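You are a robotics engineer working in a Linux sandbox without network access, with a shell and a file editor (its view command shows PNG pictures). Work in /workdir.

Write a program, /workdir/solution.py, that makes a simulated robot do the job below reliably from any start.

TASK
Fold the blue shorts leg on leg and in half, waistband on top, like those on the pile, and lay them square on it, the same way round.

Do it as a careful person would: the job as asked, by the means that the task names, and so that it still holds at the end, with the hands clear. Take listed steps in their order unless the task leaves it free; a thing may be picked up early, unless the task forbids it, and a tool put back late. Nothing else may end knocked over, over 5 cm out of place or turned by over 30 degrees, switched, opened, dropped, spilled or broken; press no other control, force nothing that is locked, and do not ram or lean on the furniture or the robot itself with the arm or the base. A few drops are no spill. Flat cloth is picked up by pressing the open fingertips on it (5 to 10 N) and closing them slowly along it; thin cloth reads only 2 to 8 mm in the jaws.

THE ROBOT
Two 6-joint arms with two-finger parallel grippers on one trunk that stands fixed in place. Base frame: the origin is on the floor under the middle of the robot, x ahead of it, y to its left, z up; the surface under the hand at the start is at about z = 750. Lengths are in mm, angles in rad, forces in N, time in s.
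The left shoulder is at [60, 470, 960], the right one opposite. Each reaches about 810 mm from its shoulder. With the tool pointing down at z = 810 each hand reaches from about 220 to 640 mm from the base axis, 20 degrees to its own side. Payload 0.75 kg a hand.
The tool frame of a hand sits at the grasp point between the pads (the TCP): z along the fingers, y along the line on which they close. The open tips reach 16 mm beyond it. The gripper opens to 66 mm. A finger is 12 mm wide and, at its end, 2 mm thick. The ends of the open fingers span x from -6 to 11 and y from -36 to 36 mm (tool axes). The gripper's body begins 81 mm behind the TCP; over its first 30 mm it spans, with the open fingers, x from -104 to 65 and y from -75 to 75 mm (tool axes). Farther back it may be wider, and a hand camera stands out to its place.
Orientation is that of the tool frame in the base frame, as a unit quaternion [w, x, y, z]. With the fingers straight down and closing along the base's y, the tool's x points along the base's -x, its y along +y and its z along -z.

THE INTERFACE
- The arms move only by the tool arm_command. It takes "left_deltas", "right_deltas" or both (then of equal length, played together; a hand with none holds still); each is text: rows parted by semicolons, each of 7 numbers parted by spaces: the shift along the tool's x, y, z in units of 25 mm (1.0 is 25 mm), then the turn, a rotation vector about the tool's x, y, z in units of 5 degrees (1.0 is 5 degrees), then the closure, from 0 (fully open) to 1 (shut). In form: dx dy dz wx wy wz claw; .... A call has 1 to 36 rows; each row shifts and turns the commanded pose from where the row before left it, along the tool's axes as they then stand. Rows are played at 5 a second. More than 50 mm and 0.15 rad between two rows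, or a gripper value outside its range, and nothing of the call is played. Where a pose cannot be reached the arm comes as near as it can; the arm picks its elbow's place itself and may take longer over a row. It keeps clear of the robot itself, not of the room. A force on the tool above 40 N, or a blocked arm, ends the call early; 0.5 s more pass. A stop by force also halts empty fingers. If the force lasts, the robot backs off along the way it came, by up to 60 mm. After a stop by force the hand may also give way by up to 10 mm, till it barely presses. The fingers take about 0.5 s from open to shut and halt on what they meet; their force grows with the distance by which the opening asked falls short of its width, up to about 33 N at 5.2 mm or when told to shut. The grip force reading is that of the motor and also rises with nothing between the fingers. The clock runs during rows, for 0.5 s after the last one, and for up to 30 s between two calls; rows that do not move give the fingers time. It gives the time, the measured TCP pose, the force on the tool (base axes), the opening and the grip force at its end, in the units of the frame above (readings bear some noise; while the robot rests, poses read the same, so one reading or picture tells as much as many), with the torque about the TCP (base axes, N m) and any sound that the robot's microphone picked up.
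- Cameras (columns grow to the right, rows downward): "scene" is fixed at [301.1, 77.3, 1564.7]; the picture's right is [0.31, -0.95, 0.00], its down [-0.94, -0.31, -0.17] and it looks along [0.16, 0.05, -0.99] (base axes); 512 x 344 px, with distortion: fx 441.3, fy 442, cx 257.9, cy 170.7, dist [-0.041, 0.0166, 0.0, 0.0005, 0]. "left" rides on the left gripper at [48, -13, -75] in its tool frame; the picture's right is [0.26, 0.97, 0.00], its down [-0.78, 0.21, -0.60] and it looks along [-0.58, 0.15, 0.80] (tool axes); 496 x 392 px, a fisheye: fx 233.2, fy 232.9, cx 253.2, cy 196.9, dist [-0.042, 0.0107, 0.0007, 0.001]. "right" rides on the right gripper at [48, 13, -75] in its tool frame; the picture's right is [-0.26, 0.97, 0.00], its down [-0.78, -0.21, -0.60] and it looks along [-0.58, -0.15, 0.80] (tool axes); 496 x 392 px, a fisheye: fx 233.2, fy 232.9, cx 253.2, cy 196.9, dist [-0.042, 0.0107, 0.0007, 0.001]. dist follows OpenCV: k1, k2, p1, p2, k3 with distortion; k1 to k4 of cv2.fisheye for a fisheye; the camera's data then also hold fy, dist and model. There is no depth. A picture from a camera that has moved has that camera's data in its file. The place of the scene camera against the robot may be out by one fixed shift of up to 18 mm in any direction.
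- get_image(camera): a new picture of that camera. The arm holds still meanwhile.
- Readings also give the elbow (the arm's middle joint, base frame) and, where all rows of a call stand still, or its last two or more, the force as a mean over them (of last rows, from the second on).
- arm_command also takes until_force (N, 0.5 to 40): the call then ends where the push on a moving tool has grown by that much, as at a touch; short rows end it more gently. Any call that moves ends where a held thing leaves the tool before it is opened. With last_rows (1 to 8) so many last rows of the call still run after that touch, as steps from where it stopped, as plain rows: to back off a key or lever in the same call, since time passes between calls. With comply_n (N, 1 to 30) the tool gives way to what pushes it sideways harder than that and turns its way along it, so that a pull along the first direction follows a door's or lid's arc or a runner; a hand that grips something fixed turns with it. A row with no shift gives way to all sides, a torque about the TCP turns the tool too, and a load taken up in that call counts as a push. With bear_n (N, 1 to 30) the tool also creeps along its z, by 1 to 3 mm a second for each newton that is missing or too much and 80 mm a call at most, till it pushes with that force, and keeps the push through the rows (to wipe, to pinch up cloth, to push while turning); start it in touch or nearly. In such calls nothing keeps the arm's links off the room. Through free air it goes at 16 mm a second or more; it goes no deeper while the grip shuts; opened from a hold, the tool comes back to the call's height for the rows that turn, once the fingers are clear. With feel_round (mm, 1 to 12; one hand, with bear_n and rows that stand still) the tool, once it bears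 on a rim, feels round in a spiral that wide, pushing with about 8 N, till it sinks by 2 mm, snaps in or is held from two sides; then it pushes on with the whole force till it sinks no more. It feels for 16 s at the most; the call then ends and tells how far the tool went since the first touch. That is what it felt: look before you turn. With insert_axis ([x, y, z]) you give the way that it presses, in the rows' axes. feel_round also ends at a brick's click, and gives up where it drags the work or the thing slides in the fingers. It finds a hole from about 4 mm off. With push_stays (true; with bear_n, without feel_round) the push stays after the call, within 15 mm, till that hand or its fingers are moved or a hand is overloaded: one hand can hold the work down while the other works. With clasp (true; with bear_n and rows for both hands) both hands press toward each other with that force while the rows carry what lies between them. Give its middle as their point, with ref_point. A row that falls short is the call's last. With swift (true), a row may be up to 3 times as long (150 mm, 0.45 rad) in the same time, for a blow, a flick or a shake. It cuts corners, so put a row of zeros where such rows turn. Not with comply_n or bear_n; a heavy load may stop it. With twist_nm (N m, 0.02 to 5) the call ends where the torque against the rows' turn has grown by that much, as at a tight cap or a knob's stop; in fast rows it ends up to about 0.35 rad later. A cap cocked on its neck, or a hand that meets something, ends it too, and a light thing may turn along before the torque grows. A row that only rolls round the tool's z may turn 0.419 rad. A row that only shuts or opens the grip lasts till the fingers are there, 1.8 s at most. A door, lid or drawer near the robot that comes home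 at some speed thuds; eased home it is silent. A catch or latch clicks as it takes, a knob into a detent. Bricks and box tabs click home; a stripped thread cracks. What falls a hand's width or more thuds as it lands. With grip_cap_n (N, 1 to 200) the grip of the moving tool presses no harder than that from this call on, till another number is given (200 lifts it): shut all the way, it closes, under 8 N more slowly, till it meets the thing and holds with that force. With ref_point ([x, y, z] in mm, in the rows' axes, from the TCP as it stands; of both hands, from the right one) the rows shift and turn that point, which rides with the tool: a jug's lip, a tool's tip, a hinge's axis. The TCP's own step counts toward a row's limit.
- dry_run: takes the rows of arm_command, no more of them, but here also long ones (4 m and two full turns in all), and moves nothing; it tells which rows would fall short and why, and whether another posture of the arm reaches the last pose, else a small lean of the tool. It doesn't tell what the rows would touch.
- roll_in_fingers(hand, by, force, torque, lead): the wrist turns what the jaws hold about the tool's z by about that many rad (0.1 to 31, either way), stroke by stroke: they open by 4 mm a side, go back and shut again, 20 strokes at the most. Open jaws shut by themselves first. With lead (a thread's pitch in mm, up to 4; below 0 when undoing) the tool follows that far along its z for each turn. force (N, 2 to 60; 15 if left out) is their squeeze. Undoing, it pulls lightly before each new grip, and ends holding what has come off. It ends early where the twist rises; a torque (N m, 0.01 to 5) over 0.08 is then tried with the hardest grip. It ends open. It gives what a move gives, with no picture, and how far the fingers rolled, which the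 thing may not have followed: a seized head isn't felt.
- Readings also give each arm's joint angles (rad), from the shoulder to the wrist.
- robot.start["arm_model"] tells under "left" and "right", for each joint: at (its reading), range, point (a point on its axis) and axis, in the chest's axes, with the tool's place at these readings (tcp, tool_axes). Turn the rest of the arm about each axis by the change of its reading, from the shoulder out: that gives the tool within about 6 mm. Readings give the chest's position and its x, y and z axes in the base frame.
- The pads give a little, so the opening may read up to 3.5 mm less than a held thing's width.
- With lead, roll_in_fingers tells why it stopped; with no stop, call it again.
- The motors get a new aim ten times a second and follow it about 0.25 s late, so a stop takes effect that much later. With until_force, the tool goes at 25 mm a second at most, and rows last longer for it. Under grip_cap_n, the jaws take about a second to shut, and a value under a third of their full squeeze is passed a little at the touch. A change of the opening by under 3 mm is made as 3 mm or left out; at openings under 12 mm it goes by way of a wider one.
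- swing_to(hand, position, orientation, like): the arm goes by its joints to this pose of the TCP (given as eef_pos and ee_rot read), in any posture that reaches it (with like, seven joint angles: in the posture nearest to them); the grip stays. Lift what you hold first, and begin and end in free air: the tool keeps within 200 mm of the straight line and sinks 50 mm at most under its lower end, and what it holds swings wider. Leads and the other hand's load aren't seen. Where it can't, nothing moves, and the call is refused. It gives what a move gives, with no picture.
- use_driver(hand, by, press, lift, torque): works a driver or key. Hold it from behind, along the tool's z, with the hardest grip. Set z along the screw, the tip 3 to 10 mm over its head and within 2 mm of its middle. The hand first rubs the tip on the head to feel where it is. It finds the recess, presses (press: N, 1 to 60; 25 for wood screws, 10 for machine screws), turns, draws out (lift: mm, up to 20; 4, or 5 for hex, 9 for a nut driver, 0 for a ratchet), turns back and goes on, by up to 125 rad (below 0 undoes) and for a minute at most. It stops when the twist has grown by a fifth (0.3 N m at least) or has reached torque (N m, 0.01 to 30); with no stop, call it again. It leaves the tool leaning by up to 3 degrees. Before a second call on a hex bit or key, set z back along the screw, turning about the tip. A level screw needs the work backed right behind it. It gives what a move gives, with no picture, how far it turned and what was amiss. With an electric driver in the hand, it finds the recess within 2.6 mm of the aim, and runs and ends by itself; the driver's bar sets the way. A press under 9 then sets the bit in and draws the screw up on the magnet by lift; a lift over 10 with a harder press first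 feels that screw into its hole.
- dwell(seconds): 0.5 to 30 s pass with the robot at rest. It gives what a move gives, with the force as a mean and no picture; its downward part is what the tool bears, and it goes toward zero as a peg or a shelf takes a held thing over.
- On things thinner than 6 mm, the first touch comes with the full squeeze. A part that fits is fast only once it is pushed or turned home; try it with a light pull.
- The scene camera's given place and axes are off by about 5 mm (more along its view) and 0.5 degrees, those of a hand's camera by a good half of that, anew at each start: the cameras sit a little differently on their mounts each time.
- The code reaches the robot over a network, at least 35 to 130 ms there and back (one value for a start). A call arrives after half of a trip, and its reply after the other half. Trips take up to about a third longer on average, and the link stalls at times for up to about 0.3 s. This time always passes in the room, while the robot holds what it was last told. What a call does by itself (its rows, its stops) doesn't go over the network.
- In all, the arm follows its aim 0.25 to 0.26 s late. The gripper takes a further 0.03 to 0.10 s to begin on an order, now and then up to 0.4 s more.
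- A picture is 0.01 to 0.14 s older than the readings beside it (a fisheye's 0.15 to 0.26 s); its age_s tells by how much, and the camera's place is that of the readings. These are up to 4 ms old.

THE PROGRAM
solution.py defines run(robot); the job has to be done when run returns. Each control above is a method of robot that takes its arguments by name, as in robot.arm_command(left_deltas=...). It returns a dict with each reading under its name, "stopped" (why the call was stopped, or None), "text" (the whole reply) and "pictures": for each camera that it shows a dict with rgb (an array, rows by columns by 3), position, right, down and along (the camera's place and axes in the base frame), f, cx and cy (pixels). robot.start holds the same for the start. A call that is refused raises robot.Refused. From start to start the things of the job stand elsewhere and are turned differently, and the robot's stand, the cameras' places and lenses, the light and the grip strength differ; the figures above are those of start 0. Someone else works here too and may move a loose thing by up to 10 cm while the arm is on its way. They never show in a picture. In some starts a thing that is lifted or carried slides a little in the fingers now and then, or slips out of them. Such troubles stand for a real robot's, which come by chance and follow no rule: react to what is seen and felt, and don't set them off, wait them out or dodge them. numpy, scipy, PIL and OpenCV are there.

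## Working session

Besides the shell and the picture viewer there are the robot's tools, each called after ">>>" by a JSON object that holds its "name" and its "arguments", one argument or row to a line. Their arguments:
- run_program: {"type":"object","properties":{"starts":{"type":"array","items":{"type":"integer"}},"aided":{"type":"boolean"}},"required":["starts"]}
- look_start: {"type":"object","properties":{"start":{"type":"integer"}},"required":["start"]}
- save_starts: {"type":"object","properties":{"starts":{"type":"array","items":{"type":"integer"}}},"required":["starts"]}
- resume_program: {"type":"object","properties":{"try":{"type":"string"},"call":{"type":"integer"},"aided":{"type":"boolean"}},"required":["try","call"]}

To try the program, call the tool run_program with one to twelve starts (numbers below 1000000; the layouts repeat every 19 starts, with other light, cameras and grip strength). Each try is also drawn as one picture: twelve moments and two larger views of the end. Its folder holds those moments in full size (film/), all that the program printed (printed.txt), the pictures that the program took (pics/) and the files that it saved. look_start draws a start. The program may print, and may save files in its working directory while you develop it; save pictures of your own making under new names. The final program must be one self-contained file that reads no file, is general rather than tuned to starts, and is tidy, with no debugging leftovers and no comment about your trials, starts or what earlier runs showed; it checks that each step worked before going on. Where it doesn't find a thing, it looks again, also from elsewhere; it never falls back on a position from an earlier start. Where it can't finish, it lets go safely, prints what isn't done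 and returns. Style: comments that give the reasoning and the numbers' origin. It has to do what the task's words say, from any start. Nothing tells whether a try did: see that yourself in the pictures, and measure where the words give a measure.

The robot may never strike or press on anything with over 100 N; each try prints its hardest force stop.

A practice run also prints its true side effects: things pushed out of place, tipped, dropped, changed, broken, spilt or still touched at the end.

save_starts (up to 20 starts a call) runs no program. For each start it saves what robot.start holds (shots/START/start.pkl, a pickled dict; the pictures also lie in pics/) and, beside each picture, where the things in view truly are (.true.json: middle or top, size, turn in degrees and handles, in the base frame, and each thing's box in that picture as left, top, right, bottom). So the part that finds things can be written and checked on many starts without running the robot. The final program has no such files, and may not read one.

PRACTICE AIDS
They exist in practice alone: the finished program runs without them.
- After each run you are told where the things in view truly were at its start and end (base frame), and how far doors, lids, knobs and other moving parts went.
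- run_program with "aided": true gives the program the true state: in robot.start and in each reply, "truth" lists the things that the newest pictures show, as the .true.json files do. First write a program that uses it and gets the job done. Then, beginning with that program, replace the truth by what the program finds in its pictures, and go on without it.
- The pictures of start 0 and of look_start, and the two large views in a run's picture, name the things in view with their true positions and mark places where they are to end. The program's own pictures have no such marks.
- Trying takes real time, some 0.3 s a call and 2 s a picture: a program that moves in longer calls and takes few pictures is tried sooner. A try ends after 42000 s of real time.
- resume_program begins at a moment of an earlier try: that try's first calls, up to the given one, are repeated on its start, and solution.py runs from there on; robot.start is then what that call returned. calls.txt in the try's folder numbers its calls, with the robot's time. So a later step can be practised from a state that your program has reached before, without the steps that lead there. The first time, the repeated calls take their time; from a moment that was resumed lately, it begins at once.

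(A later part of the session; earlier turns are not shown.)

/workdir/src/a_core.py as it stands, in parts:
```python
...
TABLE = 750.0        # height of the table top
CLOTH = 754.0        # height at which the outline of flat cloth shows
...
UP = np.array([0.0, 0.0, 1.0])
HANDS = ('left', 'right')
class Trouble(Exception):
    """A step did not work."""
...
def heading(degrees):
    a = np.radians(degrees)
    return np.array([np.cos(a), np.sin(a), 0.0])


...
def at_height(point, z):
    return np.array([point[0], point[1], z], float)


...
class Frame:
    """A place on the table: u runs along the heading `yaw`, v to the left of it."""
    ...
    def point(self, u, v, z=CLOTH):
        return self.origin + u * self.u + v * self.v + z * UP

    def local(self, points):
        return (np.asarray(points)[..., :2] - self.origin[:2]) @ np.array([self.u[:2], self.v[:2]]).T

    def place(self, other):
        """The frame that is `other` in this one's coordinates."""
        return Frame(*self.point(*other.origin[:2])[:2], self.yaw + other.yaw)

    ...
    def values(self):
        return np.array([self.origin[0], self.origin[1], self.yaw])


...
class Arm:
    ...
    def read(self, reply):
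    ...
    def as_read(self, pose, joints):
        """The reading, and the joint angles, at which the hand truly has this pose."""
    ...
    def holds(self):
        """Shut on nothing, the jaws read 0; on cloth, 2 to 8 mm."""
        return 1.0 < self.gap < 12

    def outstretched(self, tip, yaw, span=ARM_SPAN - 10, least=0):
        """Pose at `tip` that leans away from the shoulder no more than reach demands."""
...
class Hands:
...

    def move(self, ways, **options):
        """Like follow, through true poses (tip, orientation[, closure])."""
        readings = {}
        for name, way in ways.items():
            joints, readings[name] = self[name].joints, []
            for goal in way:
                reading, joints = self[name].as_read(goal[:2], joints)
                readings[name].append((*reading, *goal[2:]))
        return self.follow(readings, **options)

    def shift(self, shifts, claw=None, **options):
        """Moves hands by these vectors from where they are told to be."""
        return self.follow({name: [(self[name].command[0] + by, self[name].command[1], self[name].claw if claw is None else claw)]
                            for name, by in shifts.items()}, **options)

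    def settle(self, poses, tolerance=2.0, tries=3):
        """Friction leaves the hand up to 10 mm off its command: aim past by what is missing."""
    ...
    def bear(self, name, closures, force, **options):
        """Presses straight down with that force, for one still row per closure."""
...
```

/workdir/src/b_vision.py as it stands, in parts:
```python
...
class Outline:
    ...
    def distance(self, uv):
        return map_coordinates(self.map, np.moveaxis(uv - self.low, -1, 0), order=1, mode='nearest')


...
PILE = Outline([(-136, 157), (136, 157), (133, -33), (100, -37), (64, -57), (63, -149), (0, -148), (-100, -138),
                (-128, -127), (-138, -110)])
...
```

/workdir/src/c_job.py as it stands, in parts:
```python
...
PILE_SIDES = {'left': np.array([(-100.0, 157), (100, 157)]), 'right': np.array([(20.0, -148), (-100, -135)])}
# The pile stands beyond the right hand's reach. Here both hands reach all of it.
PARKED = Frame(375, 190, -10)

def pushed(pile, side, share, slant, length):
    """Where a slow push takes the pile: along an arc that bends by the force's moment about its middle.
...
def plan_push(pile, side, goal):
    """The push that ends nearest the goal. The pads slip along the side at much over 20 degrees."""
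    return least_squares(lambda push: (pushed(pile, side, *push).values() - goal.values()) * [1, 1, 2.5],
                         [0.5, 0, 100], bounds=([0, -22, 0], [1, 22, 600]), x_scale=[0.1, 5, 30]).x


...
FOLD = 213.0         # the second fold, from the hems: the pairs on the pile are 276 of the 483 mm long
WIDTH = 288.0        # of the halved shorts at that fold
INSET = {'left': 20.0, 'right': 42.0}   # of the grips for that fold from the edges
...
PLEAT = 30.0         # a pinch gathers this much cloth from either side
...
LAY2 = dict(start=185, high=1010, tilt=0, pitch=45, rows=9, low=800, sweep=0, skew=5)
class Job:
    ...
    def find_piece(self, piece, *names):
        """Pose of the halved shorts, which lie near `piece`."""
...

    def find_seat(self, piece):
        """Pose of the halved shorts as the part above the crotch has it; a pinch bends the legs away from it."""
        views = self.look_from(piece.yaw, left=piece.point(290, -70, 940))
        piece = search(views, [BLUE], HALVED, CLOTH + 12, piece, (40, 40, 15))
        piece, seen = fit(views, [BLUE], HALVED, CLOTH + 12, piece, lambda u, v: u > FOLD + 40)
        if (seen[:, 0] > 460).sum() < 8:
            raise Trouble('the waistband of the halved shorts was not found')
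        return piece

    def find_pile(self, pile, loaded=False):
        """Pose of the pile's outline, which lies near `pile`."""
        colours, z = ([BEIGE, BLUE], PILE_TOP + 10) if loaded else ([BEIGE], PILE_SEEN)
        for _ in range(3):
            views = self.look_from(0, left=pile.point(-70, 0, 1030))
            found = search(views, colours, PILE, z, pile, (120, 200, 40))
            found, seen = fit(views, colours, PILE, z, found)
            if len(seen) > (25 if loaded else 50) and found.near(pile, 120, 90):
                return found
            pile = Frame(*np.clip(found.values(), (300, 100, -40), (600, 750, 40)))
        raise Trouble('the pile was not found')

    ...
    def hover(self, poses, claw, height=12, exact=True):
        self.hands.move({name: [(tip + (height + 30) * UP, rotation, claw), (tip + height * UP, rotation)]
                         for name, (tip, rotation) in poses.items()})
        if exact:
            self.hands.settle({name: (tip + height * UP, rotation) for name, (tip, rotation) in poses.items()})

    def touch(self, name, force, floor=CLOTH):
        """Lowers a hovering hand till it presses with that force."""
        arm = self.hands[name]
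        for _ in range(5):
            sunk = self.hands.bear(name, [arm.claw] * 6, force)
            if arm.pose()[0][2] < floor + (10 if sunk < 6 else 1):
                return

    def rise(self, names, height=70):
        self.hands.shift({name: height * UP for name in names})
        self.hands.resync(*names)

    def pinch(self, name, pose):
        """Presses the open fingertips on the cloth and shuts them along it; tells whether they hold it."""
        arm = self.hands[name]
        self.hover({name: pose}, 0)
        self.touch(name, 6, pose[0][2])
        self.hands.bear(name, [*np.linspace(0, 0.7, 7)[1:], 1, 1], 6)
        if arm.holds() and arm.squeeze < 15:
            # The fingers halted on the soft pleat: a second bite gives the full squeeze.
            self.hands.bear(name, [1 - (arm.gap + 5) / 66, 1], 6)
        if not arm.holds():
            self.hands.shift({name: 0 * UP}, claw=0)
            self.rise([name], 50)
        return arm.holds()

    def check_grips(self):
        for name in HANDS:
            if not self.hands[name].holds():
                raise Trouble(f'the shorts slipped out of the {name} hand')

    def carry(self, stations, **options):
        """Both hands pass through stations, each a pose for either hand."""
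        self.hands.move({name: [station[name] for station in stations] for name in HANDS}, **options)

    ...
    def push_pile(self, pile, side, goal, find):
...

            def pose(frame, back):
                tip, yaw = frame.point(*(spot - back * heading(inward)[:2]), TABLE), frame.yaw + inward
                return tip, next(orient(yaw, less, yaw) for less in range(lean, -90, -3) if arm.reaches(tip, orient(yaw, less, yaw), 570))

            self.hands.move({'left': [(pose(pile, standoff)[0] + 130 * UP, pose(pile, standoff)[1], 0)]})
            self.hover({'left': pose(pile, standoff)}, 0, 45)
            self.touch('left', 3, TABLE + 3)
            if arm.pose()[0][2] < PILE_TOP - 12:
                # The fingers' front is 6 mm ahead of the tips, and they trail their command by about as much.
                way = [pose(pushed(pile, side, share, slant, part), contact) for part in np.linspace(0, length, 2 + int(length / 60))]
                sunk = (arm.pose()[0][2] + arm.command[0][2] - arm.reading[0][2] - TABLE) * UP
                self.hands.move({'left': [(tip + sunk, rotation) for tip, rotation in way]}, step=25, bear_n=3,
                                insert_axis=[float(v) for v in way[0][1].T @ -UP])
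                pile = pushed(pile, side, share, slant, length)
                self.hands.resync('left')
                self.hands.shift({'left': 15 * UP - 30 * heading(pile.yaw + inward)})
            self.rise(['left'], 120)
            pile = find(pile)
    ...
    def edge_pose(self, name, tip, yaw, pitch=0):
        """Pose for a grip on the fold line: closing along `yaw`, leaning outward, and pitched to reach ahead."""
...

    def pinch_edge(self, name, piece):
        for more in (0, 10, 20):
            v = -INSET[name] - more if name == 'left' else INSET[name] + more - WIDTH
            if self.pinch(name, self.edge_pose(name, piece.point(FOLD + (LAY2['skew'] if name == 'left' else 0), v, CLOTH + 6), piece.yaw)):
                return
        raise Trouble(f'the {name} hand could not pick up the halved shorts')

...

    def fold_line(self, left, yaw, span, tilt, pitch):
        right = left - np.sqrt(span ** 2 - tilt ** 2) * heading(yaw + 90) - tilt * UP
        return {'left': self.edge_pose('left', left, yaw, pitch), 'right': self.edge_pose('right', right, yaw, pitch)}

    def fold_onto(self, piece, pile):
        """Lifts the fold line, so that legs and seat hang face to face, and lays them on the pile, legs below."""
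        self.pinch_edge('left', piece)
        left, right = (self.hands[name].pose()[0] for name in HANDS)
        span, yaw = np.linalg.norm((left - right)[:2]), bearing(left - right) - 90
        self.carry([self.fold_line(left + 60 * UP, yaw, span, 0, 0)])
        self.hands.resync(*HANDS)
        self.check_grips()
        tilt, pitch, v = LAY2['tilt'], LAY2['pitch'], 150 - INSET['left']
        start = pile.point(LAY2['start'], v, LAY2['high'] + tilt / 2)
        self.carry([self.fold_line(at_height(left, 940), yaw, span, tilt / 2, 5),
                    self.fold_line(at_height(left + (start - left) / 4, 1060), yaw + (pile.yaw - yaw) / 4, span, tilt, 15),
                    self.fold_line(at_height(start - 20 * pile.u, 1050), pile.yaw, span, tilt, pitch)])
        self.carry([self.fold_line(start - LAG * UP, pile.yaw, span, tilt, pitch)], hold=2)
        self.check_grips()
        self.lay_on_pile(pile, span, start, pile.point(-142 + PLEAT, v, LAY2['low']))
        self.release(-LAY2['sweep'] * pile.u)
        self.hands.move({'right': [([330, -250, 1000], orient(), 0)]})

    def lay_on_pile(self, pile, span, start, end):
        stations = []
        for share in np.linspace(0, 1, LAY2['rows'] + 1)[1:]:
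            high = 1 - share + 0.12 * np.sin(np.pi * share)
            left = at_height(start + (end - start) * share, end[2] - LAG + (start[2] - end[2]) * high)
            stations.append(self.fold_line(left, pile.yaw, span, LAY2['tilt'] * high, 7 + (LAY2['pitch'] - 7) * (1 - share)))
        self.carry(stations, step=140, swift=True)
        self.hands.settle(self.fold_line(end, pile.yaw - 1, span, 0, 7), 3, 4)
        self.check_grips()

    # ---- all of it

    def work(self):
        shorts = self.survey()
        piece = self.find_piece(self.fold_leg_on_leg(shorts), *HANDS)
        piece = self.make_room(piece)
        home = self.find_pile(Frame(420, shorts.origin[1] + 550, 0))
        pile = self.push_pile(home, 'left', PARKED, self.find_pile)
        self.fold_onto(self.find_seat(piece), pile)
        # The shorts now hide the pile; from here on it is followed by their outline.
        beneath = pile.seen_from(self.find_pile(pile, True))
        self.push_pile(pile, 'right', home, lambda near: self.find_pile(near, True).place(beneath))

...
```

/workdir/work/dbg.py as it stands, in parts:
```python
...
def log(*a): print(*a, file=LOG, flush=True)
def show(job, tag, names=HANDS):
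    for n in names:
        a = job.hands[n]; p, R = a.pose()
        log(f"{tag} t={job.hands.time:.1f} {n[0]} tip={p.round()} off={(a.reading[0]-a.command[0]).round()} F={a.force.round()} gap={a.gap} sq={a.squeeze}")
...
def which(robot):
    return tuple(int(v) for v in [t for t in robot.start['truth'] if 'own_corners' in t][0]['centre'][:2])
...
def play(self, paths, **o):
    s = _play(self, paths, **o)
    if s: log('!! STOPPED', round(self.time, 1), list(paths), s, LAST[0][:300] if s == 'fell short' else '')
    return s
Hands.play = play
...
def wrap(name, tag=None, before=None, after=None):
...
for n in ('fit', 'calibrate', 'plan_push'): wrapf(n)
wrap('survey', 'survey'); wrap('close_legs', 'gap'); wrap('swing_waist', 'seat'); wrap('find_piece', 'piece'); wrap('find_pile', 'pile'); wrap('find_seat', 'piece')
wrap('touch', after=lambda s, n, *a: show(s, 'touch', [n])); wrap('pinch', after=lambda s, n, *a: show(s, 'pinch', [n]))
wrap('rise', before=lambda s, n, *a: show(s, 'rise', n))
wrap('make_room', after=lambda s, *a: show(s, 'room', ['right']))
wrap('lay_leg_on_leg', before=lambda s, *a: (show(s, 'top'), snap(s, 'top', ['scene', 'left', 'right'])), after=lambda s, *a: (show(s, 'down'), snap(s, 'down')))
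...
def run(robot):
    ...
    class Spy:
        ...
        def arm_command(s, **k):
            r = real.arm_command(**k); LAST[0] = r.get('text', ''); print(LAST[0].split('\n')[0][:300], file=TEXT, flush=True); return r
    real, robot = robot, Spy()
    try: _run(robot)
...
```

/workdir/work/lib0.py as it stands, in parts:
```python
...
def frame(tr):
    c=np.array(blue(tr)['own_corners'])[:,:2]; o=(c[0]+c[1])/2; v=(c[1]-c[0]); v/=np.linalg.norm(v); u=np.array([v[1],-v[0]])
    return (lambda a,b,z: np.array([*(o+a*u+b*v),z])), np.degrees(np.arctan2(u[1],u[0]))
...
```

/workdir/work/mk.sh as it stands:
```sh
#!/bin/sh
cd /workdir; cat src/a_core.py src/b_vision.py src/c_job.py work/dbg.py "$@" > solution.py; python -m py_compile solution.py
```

```bash
cd /workdir; cp -r src work/src_013; python - <<'E'
import re
p='src/a_core.py'; s=open(p).read()
s=s.replace('''    def move(self, ways, **options):
        """Like follow, through true poses (tip, orientation[, closure])."""
        readings = {}
        for name, way in ways.items():
            joints, readings[name] = self[name].joints, []
            for goal in way:
                reading, joints = self[name].as_read(goal[:2], joints)
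                readings[name].append((*reading, *goal[2:]))
''','''    def move(self, ways, lead=False, **options):
        """Like follow, through true poses (tip, orientation[, closure]).

        With `lead`, the command stays as far ahead as the hand now trails it: exact while a move goes on one way.
        """
        readings = {}
        for name, way in ways.items():
            arm = self[name]
            joints, ahead, readings[name] = arm.joints, lead * (arm.command[0] - arm.reading[0]), []
            for goal in way:
                (tip, rotation), joints = arm.as_read(goal[:2], joints)
                readings[name].append((tip + ahead, rotation, *goal[2:]))
''')
open(p,'w').write(s)
p='src/c_job.py'; s=open(p).read()
s=s.replace("PARKED = Frame(375, 190, -10)","PARKED = Frame(365, 190, -7)")
s=s.replace('''    """The push that ends nearest the goal. The pads slip along the side at much over 20 degrees."""
    return least_squares(lambda push: (pushed(pile, side, *push).values() - goal.values()) * [1, 1, 2.5],
                         [0.5, 0, 100], bounds=([0, -22, 0], [1, 22, 600]), x_scale=[0.1, 5, 30]).x
''','''    """The push that ends nearest the goal, within the slant that the pads' friction bears."""
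    low, high = PILE_SLANTS[side]
    return least_squares(lambda push: (pushed(pile, side, *push).values() - goal.values()) * [1, 1, 2],
                         [0.5, 0, 100], bounds=([0.1, low, 0], [0.9, high, 600]), x_scale=[0.1, 5, 30]).x
''')
s=s.replace("# The pile stands beyond","PILE_SLANTS = {'left': (-19, 15), 'right': (-15, 9)}\nPILE_CREEP = {'left': 0.15, 'right': 0.4}\n# The pile stands beyond")
s=s.replace('''            def pose(frame, back):
                tip, yaw = frame.point(*(spot - back * heading(inward)[:2]), TABLE), frame.yaw + inward
''','''            creep = PILE_CREEP[side] * np.tan(np.radians(slant)) * heading(inward + 90)[:2]

            def pose(frame, back, part=0):
                tip, yaw = frame.point(*(spot + part * creep - back * heading(inward)[:2]), TABLE), frame.yaw + inward
''')
s=s.replace("pose(pushed(pile, side, share, slant, part), contact) for part","pose(pushed(pile, side, share, slant, part), contact, part) for part")
a=s.index("    def pinch(self, name, pose):"); b=s.index("    def check_grips")
s=s[:a]+'''    def gather(self, name):
        """Shuts the pressing fingertips along the cloth; tells whether they hold it."""
        arm = self.hands[name]
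        self.hands.bear(name, [*np.linspace(0, 0.7, 7)[1:], 1, 1], 6)
        if arm.holds() and arm.squeeze < 15:
            # The fingers halted on the soft pleat: a second bite gives the full squeeze.
            self.hands.bear(name, [1 - (arm.gap + 5) / 66, 1], 6)
        if not arm.holds():
            self.hands.shift({name: 0 * UP}, claw=0)
            self.rise([name], 50)
        return arm.holds()

    def pinch(self, name, pose):
        self.hover({name: pose}, 0)
        self.touch(name, 6, pose[0][2])
        return self.gather(name)

'''+s[b:]
a=s.index("    def find_seat"); b=s.index("    def find_pile")
s=s[:a]+s[b:]
a=s.index("    def pinch_edge"); b=s.index("    def fold_line")
s=s[:a]+'''    def pinch_fold(self, piece):
        def pose(name, more=0):
            v = -INSET[name] - more if name == 'left' else INSET[name] + more - WIDTH
            return self.edge_pose(name, piece.point(FOLD + (LAY2['skew'] if name == 'left' else 0), v, CLOTH + 6), piece.yaw)

        self.hover({name: pose(name) for name in HANDS}, 0)
        for name in HANDS:
            self.touch(name, 6, CLOTH + 6)
        for name in HANDS:
            if not (self.gather(name) or any(self.pinch(name, pose(name, more)) for more in (10, 20))):
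                raise Trouble(f'the {name} hand could not pick up the halved shorts')

    def make_room(self, piece):
        """Presses on the halved shorts and slides them clear of the parking place."""
        seam = np.array([piece.point(u, 0) for u in range(0, 480, 20)])
        by = next(by for by in range(0, 600, 10) if PARKED.local(seam - by * piece.v)[:, 1].max() < -100
                  and PILE.distance(PARKED.local(seam - by * piece.v)).min() > 40)
        poses = {}
        for name, spot in ROOM.items():
            tip = piece.point(*spot, CLOTH + 6)
            far = tip - by * piece.v if name == 'left' else tip
            poses[name] = (tip, self.edge_pose(name, far, piece.yaw)[1])
        self.hover(poses, 0, exact=False)
        for name in poses:
            self.touch(name, 7, CLOTH + 6)
        self.hands.shift({name: -(by + 15) * piece.v for name in poses}, step=25)
        self.rise(list(poses))
        return Frame(*piece.point(0, -by)[:2], piece.yaw)

'''+s[b:]
s=s.replace("        self.pinch_edge('left', piece)\n","        self.pinch_fold(piece)\n")
s=s.replace("pile.point(-142 + PLEAT, v, LAY2['low'])","pile.point(-136 + PLEAT, v, LAY2['low'])").replace("150 - INSET['left']","152 - INSET['left']")
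a=s.index("    def lay_on_pile"); b=s.index("    # ---- all of it")
s=s[:a]+'''    def lay_on_pile(self, pile, span, start, end):
        def station(share):
            high = 1 - share + 0.12 * np.sin(np.pi * share)
            left = at_height(start + (end - start) * share, end[2] + (start[2] - end[2]) * high)
            return self.fold_line(left, pile.yaw - share, span, LAY2['tilt'] * high, 7 + (LAY2['pitch'] - 7) * (1 - share))

        for shares in ((0.1, 0.2, 0.3), (0.4, 0.5, 0.6, 0.7), (0.8, 0.87, 0.92), (0.96, 1)):
            self.carry([station(share) for share in shares], lead=True)
        self.hands.settle(station(1), 5, 1)
        self.check_grips()

'''+s[b:]
s=s.replace("self.fold_onto(self.find_seat(piece), pile)","self.fold_onto(self.find_piece(piece, *HANDS), pile)")
s=s.replace("skew=5)","skew=0)\nROOM = {'right': (230, -215)}")
open(p,'w').write(s)
p='work/dbg.py'; s=open(p).read()
s=s.replace("; wrap('find_seat', 'piece')","")
s=s.replace("wrap('pinch', after","wrap('gather', after")
s=s.replace("wrap('make_room', after=lambda s, *a: show(s, 'room', ['right']))","wrap('make_room')")
s=s.replace('''    if s: log('!! STOPPED', round(self.time, 1), list(paths), s, LAST[0][:300] if s == 'fell short' else '')
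''','''    if s: log('!! STOPPED', round(self.time, 1), list(paths), s)
    print(round(self.time, 1), len(next(iter(paths.values()))), list(o), *[f'| {n[0]} want={paths[n][-1][0].round()} read={self[n].reading[0].round()} true={self[n].pose()[0].round()} F={self[n].force.round()} gap={self[n].gap}' for n in paths], file=TEXT, flush=True)
''')
s=s.replace("print(LAST[0].split('\\n')[0][:300], file=TEXT, flush=True)","[print('   >>', l[:400], file=TEXT, flush=True) for l in LAST[0].split('\\n') if l.strip() and not l.startswith(('t:', 'left_', 'right_', 'chest'))]")
open(p,'w').write(s)
E
cat > work/v1.py <<'E'
def vary(robot):
    c = which(robot); k = {(484,105):0,(448,85):1,(452,56):2,(431,17):3,(436,56):4,(448,-65):5,(471,-11):6,(459,52):7,(449,-97):8,(432,2):9,(469,-14):10,(462,64):11,(498,135):12,(494,-110):13,(448,135):14}.get(c, sum(c))
    if k in (7, 9, 8): ROOM.update(right=(340, -185), left=(100, -120))
    log(c, k, ROOM)
E
work/mk.sh work/v1.py; cat work/fk.sh work/fake.py | head -90; grep -n "LAST" work/dbg.py | cut -c1-250
```

```text
#!/bin/sh
mkdir -p /tmp/f; cd /tmp/f; for s in "$@"; do echo == $s; timeout 300 python /workdir/work/fake.py $s "
import json
def fit(views,c,o,z,f,k=None): return f,np.zeros((99,2))+480
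_s=search
_t=json.load(open('/workdir/shots/$s/pics/000_scene.true.json'))['things']+json.load(open('/workdir/shots/$s/pics/000_left.true.json'))['things']; _b=[t for t in _t if 'beige' in t['name']]; _first=[1]
def search(v,c,o,z,a,s):
    if o is PILE and _first and _b: _first.pop(); return Frame(*_b[0]['centre'][:2],_b[0]['yaw']+90)
    return _s(v,c,o,z,a,s) if o is FLAT else a
_c=calibrate; _m=[]
def calibrate(v,s):
    if not _m: _m.append(_c(v,s))
    return _m[0][0],[0]
def snap(*a): pass
def keep(job,tag,c,r): return job.view(c,r['pictures'][c])
_e=View.edge
def edge(s,c,z,o=None): return (np.zeros((0,3)),np.zeros(0)) if TAG[-1]=='gap' else _e(s,c,z,o)
View.edge=edge
" 2>&1 | tail -${N:-8}; grep -E "^(!!|done|Trace|  File|[A-Za-z]*Error)" log.txt; done
"""kinematic stand-in for catching coding errors and unreachable poses"""
import pickle,json,sys,numpy as np
from scipy.spatial.transform import Rotation as Rot
class Fake:
    class Refused(Exception): pass
    def __init__(s,n,ns):
        s.start=pickle.load(open(f'/workdir/shots/{n}/start.pkl','rb')); s.start['truth']=json.load(open(f'/workdir/shots/{n}/pics/000_scene.true.json'))['things']
        s.ns=ns; s.arm={h:ns['Arm'](h,s.start) for h in ('left','right')}; s.st=dict(s.start); s.t=0
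        s.cmd={h:(np.array(s.start[h+'_eef_pos']),a.reading[1]) for h,a in s.arm.items()}
        s.p0=dict(s.start['pictures']); s.c0=dict(s.cmd)
    def arm_command(s,**k):
        for h in s.arm:
            if h+'_deltas' not in k: continue
            p,R=s.cmd[h]; a=s.arm[h]; rows=[list(map(float,r.split())) for r in k[h+'_deltas'].split(';')]; worst=0; jump=0
            for r in rows:
                m=3 if k.get('swift') else 1; assert np.linalg.norm(r[:3])*25<=50*m and np.radians(np.linalg.norm(r[3:6])*5)<=0.15*m and 0<=r[6]<=1,r
                p=p+R@np.array(r[:3])*25; R=R@Rot.from_rotvec(np.radians(np.array(r[3:6])*5)).as_matrix()
                q=a.solve((p+16*R[:,2],R),a.joints); jump=max(jump,np.abs(q-a.joints).max()); a.joints=q; worst=max(worst,np.linalg.norm(a.chain(q)[0]-p-16*R[:,2]))
            if 'bear_n' in k: p=p.copy(); p[2]=752-16*R[2,2]+34*abs(R[2,1])*(1-r[6])
            if worst>4 or jump>0.45: print('   !! short',h,round(worst),'jump',round(jump,2),p.round(),a.joints.round(2))
            s.cmd[h]=(p-([0,0,1.2*k['bear_n']] if 'bear_n' in k else np.zeros(3)),R); x,y,z,w=Rot.from_matrix(R).as_quat()
            s.st.update({h+'_eef_pos':p,h+'_ee_rot':[w,x,y,z],h+'_joint angles':np.insert(a.joints,2,0),h+'_finger_gap':max(4,66*(1-r[6]))})
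        s.t+=0.2*len(rows)+0.6; s.st['t']=s.t; s.st['stopped']=None; return s.st
    def get_image(s,camera): return dict(s.st,pictures={camera:s.p0[camera]})
if __name__=='__main__':
    ns={}; exec(compile(open('/workdir/solution.py').read(),'solution.py','exec'),ns)
    if len(sys.argv)>2: exec(sys.argv[2],ns)
    ns['run'](Fake(int(sys.argv[1]),ns))
22:TAG = ['x']; LAST = ['']; TEXT = open('text.txt', 'w')
69:            r = real.arm_command(**k); LAST[0] = r.get('text', ''); [print('   >>', l[:400], file=TEXT, flush=True) for l in LAST[0].split('\n') if l.strip() and not l.startswith(('t:', 'left_', 'right_', 'chest'))]; return r
```

```bash
cd /workdir; work/fk.sh 6 12 13 15 9 14
```

```text
== 6
   !! short left 0 jump 0.48 [243. 227. 769.] [ 0.8  0.3  2.5  0.9  0.3 -0.2]
done 161.00000000000003
== 12
done 137.80000000000004
== 13
   !! short right 180 jump 0.29 [529.  63. 767.] [ 0.6  1.2  0.3  1.   1.1 -1.5]
   !! short right 170 jump 0.0 [529.  63. 762.] [ 0.6  1.2  0.3  1.   1.1 -1.5]
   !! short right 195 jump 0.1 [ 584. -196.  753.] [ 0.2  1.2  0.7  1.   1.4 -1.9]
done 139.0
== 15
   !! short right 163 jump 0.3 [529.  68. 785.] [ 0.6  1.2  0.3  1.1  1.1 -1.5]
   !! short right 163 jump 0.0 [529.  68. 760.] [ 0.6  1.2  0.3  1.1  1.1 -1.5]
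   !! short left 27 jump 0.32 [ 329. -160.  759.] [ 1.1  1.2  0.5  0.1  0.9 -0.4]
   !! short right 208 jump 0.11 [ 584. -191.  751.] [ 0.2  1.2  0.7  1.1  1.4 -2. ]
done 135.4
== 9
done 136.20000000000002
== 14
   !! short right 178 jump 0.29 [529.  68. 765.] [ 0.6  1.2  0.3  1.   1.1 -1.5]
   !! short right 171 jump 0.0 [529.  68. 762.] [ 0.6  1.2  0.3  1.   1.1 -1.5]
   !! short left 48 jump 0.35 [ 331. -164.  760.] [ 1.1  1.2  0.4  0.1  1.  -0.4]
   !! short right 192 jump 0.12 [ 584. -191.  754.] [ 0.2  1.2  0.8  1.   1.4 -1.9]
   !! short left 21 jump 0.1 [ 331. -164.  830.] [ 1.1  1.2  0.3  0.1  1.1 -0.4]
   !! short left 0 jump 0.53 [ 355.  442. 1042.] [ 0.1 -0.2  1.9 -0.1  1.5  0.1]
done 146.0
```

```bash
cd /workdir; python - <<'E'
p='src/c_job.py'; s=open(p).read()
s=s.replace('''            poses[name] = (tip, self.edge_pose(name, far, piece.yaw)[1])
        self.hover(poses, 0, exact=False)''','''            poses[name] = (tip, self.edge_pose(name, far, piece.yaw)[1] if len(ROOM) == 1 else self.hands[name].outstretched(far, piece.yaw, 560)[1])
        self.hover(poses, len(ROOM) - 1, exact=False)''')
open(p,'w').write(s)
E
sed -i 's/right=(340, -185), left=(100, -120)/right=(340, -200), left=(110, -100)/' work/v1.py; work/mk.sh work/v1.py; work/fk.sh 13 15 14
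```

```text
== 13
   !! short left 0 jump 0.53 [273. 127. 780.] [1.  0.4 2.2 1.  0.1 0.1]
   !! short right 0 jump 0.46 [ 459. -291.  989.] [0.4 0.3 1.4 0.  1.5 0.2]
done 136.0
== 15
   !! short left 0 jump 0.57 [278. 120. 783.] [1.  0.4 2.2 1.1 0.1 0. ]
   !! short left 0 jump 0.61 [ 333. -139.  758.] [1.1 1.1 0.8 0.  0.7 1.3]
   !! short right 0 jump 0.48 [ 459. -277.  993.] [0.4 0.3 1.4 0.1 1.5 0.2]
done 132.4
== 14
   !! short left 0 jump 0.58 [279. 116. 780.] [1.  0.4 2.2 1.1 0.1 0. ]
   !! short left 0 jump 0.65 [ 334. -144.  758.] [ 1.2  1.1  0.8 -0.   0.7  1.2]
   !! short right 0 jump 0.53 [ 463. -288.  989.] [ 0.4  0.3  1.4 -0.   1.5  0.3]
done 143.20000000000002
```

>>> {"name": "run_program", "arguments": {
  "starts": [120,126,127,129,122,134,123,128],
  "aided": true
}}

```text
start 120: the program ran to its end; ended at 176 s after 112 calls; force stops 0; side effects: none; picture: runs/014_start120/film.png
truly, at the start (base frame, mm): blue shorts middle [448.0, 85.0, 753.0], its own corners (two of the hem, then the upper outer ends) [[227.0, -244.0, 756.0], [194.0, 389.0, 756.0], [679.0, 296.0, 757.0], [699.0, -97.0, 760.0]], the middle of its top edge [689.0, 97.0, 753.0], 100% lying open; folded beige shorts middle [390.0, 616.0, 774.0], turned -77.0 degrees; folded grey shorts middle [387.0, 611.0, 758.0], turned -80.0 degrees
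truly, at the end (base frame, mm): blue shorts middle [389.0, 626.0, 791.0], its own corners (two of the hem, then the upper outer ends) [[474.0, 483.0, 783.0], [487.0, 479.0, 795.0], [549.0, 593.0, 783.0], [541.0, 601.0, 821.0]], the middle of its top edge [514.0, 785.0, 795.0], 31% lying open; folded beige shorts middle [407.0, 618.0, 774.0], turned -80.0 degrees; folded grey shorts middle [400.0, 622.0, 758.0], turned -83.0 degrees; iron heat dial middle [315.0, 941.0, 939.0], turned to 0.0 degrees (shut 0.0, open 270.0); iron middle [300.0, 941.0, 936.0], turned 0.0 degrees
truly, parts that move: iron heat dial turns from 0 (shut) to 270 (open) degrees: 0 at the start, 0 to 0 on the way, 0 at the end

start 126: the program ran to its end; ended at 186 s after 117 calls; force stops 0; side effects: none; picture: runs/014_start126/film.png
truly, at the start (base frame, mm): blue shorts middle [471.0, -11.0, 753.0], its own corners (two of the hem, then the upper outer ends) [[233.0, -328.0, 756.0], [233.0, 306.0, 756.0], [713.0, 187.0, 756.0], [712.0, -206.0, 760.0]], the middle of its top edge [713.0, -11.0, 753.0], 100% lying open; folded beige shorts middle [376.0, 527.0, 774.0], turned -92.0 degrees; folded grey shorts middle [367.0, 518.0, 758.0], turned -95.0 degrees
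truly, at the end (base frame, mm): blue shorts middle [387.0, 545.0, 791.0], its own corners (two of the hem, then the upper outer ends) [[439.0, 377.0, 783.0], [458.0, 400.0, 796.0], [532.0, 473.0, 781.0], [519.0, 449.0, 800.0]], the middle of its top edge [549.0, 639.0, 814.0], 31% lying open; folded beige shorts middle [399.0, 529.0, 774.0], turned -94.0 degrees; folded grey shorts middle [389.0, 529.0, 758.0], turned -96.0 degrees; iron heat dial middle [315.0, 891.0, 939.0], turned to 0.0 degrees (shut 0.0, open 270.0); iron middle [300.0, 891.0, 936.0], turned 0.0 degrees
truly, parts that move: iron heat dial turns from 0 (shut) to 270 (open) degrees: 0 at the start, 0 to 0 on the way, 0 at the end

start 127: the program ran to its end; ended at 209 s after 137 calls; force stops 0; side effects: none; picture: runs/014_start127/film.png
truly, at the start (base frame, mm): blue shorts middle [459.0, 52.0, 753.0], its own corners (two of the hem, then the upper outer ends) [[226.0, -269.0, 756.0], [217.0, 366.0, 756.0], [698.0, 254.0, 756.0], [703.0, -140.0, 760.0]], the middle of its top edge [701.0, 55.0, 753.0], 100% lying open
truly, at the end (base frame, mm): blue shorts middle [430.0, 656.0, 791.0], its own corners (two of the hem, then the upper outer ends) [[430.0, 477.0, 784.0], [466.0, 502.0, 799.0], [548.0, 547.0, 783.0], [547.0, 546.0, 806.0]], the middle of its top edge [614.0, 728.0, 798.0], 31% lying open; folded beige shorts middle [429.0, 631.0, 774.0], turned -109.0 degrees; folded grey shorts middle [435.0, 646.0, 758.0], turned -111.0 degrees; iron heat dial middle [315.0, 941.0, 939.0], turned to 0.0 degrees (shut 0.0, open 270.0); iron middle [300.0, 941.0, 936.0], turned 0.0 degrees
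truly, parts that move: iron heat dial turns from 0 (shut) to 270 (open) degrees: 0 at the start, 0 to 0 on the way, 0 at the end

start 129: the program ran to its end; ended at 201 s after 129 calls; force stops 0; side effects: none; picture: runs/014_start129/film.png
truly, at the start (base frame, mm): blue shorts middle [432.0, 2.0, 753.0], its own corners (two of the hem, then the upper outer ends) [[207.0, -324.0, 756.0], [182.0, 310.0, 756.0], [666.0, 209.0, 757.0], [680.0, -184.0, 760.0]], the middle of its top edge [674.0, 11.0, 753.0], 100% lying open; folded beige shorts middle [426.0, 557.0, 774.0], turned -69.0 degrees; folded grey shorts middle [417.0, 557.0, 758.0], turned -72.0 degrees
truly, at the end (base frame, mm): blue shorts middle [427.0, 607.0, 791.0], its own corners (two of the hem, then the upper outer ends) [[530.0, 470.0, 783.0], [548.0, 464.0, 795.0], [585.0, 630.0, 773.0], [592.0, 626.0, 803.0]], the middle of its top edge [512.0, 801.0, 794.0], 32% lying open; folded beige shorts middle [446.0, 582.0, 774.0], turned -70.0 degrees; folded grey shorts middle [439.0, 586.0, 758.0], turned -73.0 degrees; iron heat dial middle [315.0, 891.0, 939.0], turned to 0.0 degrees (shut 0.0, open 270.0); iron middle [300.0, 891.0, 936.0], turned 0.0 degrees
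truly, parts that move: iron heat dial turns from 0 (shut) to 270 (open) degrees: 0 at the start, 0 to 0 on the way, 0 at the end

start 122: the program ran to its end; ended at 194 s after 122 calls; force stops 0; side effects: none; picture: runs/014_start122/film.png
truly, at the start (base frame, mm): blue shorts middle [431.0, 17.0, 753.0], its own corners (two of the hem, then the upper outer ends) [[192.0, -299.0, 756.0], [194.0, 335.0, 756.0], [673.0, 215.0, 756.0], [671.0, -179.0, 760.0]], the middle of its top edge [673.0, 16.0, 753.0], 100% lying open; folded beige shorts middle [365.0, 584.0, 774.0], turned -82.0 degrees; folded grey shorts middle [361.0, 575.0, 758.0], turned -85.0 degrees
truly, at the end (base frame, mm): blue shorts middle [372.0, 602.0, 791.0], its own corners (two of the hem, then the upper outer ends) [[443.0, 438.0, 784.0], [467.0, 464.0, 794.0], [521.0, 557.0, 782.0], [527.0, 558.0, 811.0]], the middle of its top edge [509.0, 748.0, 794.0], 31% lying open; folded beige shorts middle [385.0, 585.0, 774.0], turned -85.0 degrees; folded grey shorts middle [381.0, 576.0, 758.0], turned -86.0 degrees; iron heat dial middle [315.0, 941.0, 939.0], turned to 0.0 degrees (shut 0.0, open 270.0); iron middle [300.0, 941.0, 936.0], turned 0.0 degrees
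truly, parts that move: iron heat dial turns from 0 (shut) to 270 (open) degrees: 0 at the start, 0 to 0 on the way, 0 at the end

start 134: the program ran to its end; ended at 172 s after 115 calls; force stops 0; side effects: none; picture: runs/014_start134/film.png
truly, at the start (base frame, mm): blue shorts middle [494.0, -110.0, 753.0], its own corners (two of the hem, then the upper outer ends) [[304.0, -458.0, 756.0], [213.0, 170.0, 756.0], [705.0, 121.0, 756.0], [761.0, -269.0, 760.0]], the middle of its top edge [733.0, -76.0, 753.0], 100% lying open; folded beige shorts middle [375.0, 459.0, 774.0], turned -92.0 degrees; folded grey shorts middle [367.0, 448.0, 758.0], turned -94.0 degrees
truly, at the end (base frame, mm): blue shorts middle [377.0, 480.0, 791.0], its own corners (two of the hem, then the upper outer ends) [[430.0, 313.0, 783.0], [436.0, 330.0, 802.0], [530.0, 425.0, 784.0], [521.0, 395.0, 798.0]], the middle of its top edge [538.0, 589.0, 807.0], 32% lying open; folded beige shorts middle [397.0, 463.0, 774.0], turned -92.0 degrees; folded grey shorts middle [389.0, 457.0, 758.0], turned -94.0 degrees; iron heat dial middle [315.0, 791.0, 939.0], turned to 0.0 degrees (shut 0.0, open 270.0); iron middle [300.0, 791.0, 936.0], turned 0.0 degrees
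truly, parts that move: iron heat dial turns from 0 (shut) to 270 (open) degrees: 0 at the start, 0 to 0 on the way, 0 at the end

start 123: the program ran to its end; ended at 207 s after 124 calls; force stops 0; side effects: none; picture: runs/014_start123/film.png
truly, at the start (base frame, mm): blue shorts middle [436.0, 56.0, 753.0], its own corners (two of the hem, then the upper outer ends) [[217.0, -274.0, 756.0], [180.0, 359.0, 757.0], [666.0, 268.0, 757.0], [688.0, -125.0, 760.0]], the middle of its top edge [677.0, 70.0, 753.0], 100% lying open
truly, at the end (base frame, mm): blue shorts middle [409.0, 650.0, 792.0], its own corners (two of the hem, then the upper outer ends) [[460.0, 480.0, 784.0], [505.0, 497.0, 791.0], [539.0, 562.0, 784.0], [553.0, 593.0, 805.0]], the middle of its top edge [560.0, 761.0, 784.0], 31% lying open; folded beige shorts middle [420.0, 625.0, 774.0], turned -94.0 degrees; folded grey shorts middle [417.0, 630.0, 758.0], turned -96.0 degrees; iron heat dial middle [315.0, 941.0, 939.0], turned to 0.0 degrees (shut 0.0, open 270.0); iron middle [300.0, 941.0, 936.0], turned 0.0 degrees
truly, parts that move: iron heat dial turns from 0 (shut) to 270 (open) degrees: 0 at the start, 0 to 0 on the way, 0 at the end

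start 128: the program ran to its end; ended at 189 s after 119 calls; force stops 0; side effects: none; picture: runs/014_start128/film.png
truly, at the start (base frame, mm): blue shorts middle [449.0, -97.0, 753.0], its own corners (two of the hem, then the upper outer ends) [[230.0, -428.0, 756.0], [193.0, 205.0, 756.0], [678.0, 115.0, 757.0], [701.0, -277.0, 760.0]], the middle of its top edge [690.0, -83.0, 753.0], 100% lying open
truly, at the end (base frame, mm): blue shorts middle [402.0, 512.0, 792.0], its own corners (two of the hem, then the upper outer ends) [[411.0, 323.0, 782.0], [447.0, 350.0, 795.0], [544.0, 442.0, 777.0], [528.0, 409.0, 796.0]], the middle of its top edge [575.0, 598.0, 809.0], 32% lying open; folded beige shorts middle [407.0, 487.0, 774.0], turned -104.0 degrees; folded grey shorts middle [407.0, 501.0, 758.0], turned -107.0 degrees; iron heat dial middle [315.0, 791.0, 939.0], turned to 0.0 degrees (shut 0.0, open 270.0); iron middle [300.0, 791.0, 936.0], turned 0.0 degrees
truly, parts that move: iron heat dial turns from 0 (shut) to 270 (open) degrees: 0 at the start, 0 to 0 on the way, 0 at the end
```

```bash
cd /workdir/work; python onpile.py 014 120 126 127 129 122 134 123 128; cp v.png v2.png; python kt.py 014 piece_left:1 2.0 120,760,-420,140,762 8 120 126 127 129 122 134 123 128; python - <<'E'
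import cv2,numpy as np
a=cv2.imread('v2.png'); b=cv2.imread('v.png'); b=cv2.resize(np.vstack([b[:,:b.shape[1]//2],b[:,b.shape[1]//2:]]),None,fx=a.shape[1]/(b.shape[1]//2),fy=a.shape[1]/(b.shape[1]//2))
cv2.imwrite('v.png',np.vstack([a,b[:,:a.shape[1]]]))
E
grep -h '!!' ../runs/014*/log.txt; cat ../runs/014*/text.txt | grep '>>' | cut -c1-120 | sed 's/[0-9.-]\+/N/g' | sort | uniq -c | sort -rn | head
```

```text
120 hems [[50, -143], [62, -148]] waist [[138, -44], [131, -33]] neck [129. 152.] top 821.0 mid [-16.  10.]
126 hems [[63, -147], [79, -122]] waist [[143, -40], [133, -66]] neck [141. 126.] top 814.0 mid [-9. 13.]
127 hems [[64, -145], [88, -108]] waist [[147, -36], [146, -37]] neck [141. 157.] top 813.0 mid [-3. 21.]
129 hems [[36, -134], [52, -146]] waist [[143, -4], [148, -10]] neck [132. 183.] top 819.0 mid [-13.  30.]
122 hems [[47, -151], [74, -127]] waist [[135, -38], [140, -38]] neck [138. 154.] top 813.0 mid [-10.  19.]
134 hems [[46, -150], [51, -132]] waist [[139, -32], [131, -62]] neck [137. 133.] top 813.0 mid [-17.  14.]
123 hems [[58, -142], [102, -121]] waist [[128, -52], [138, -18]] neck [127. 148.] top 816.0 mid [-12.  21.]
128 hems [[53, -159], [80, -124]] waist [[148, -8], [143, -45]] neck [136. 150.] top 809.0 mid [-6. 21.]
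!! STOPPED 29.4 ['right'] stopped in row 6 (right hand): the held thing left the tool; the commanded pose is now the measured one
    608    >> left joints allow a turn about the tool's z of: [N, N]
    394    >> right joints allow a turn about the tool's z of: [N, N]
      6    >> right hand out of reach, approached as far as the arm can: row N (row N: the arm would meet the robot's body; shor
      3    >> left hand out of reach, approached as far as the arm can: row N (row N: the arm would meet the robot's body; short
      1    >> stopped in row N (right hand): the held thing left the tool; the commanded pose is now the measured one
```

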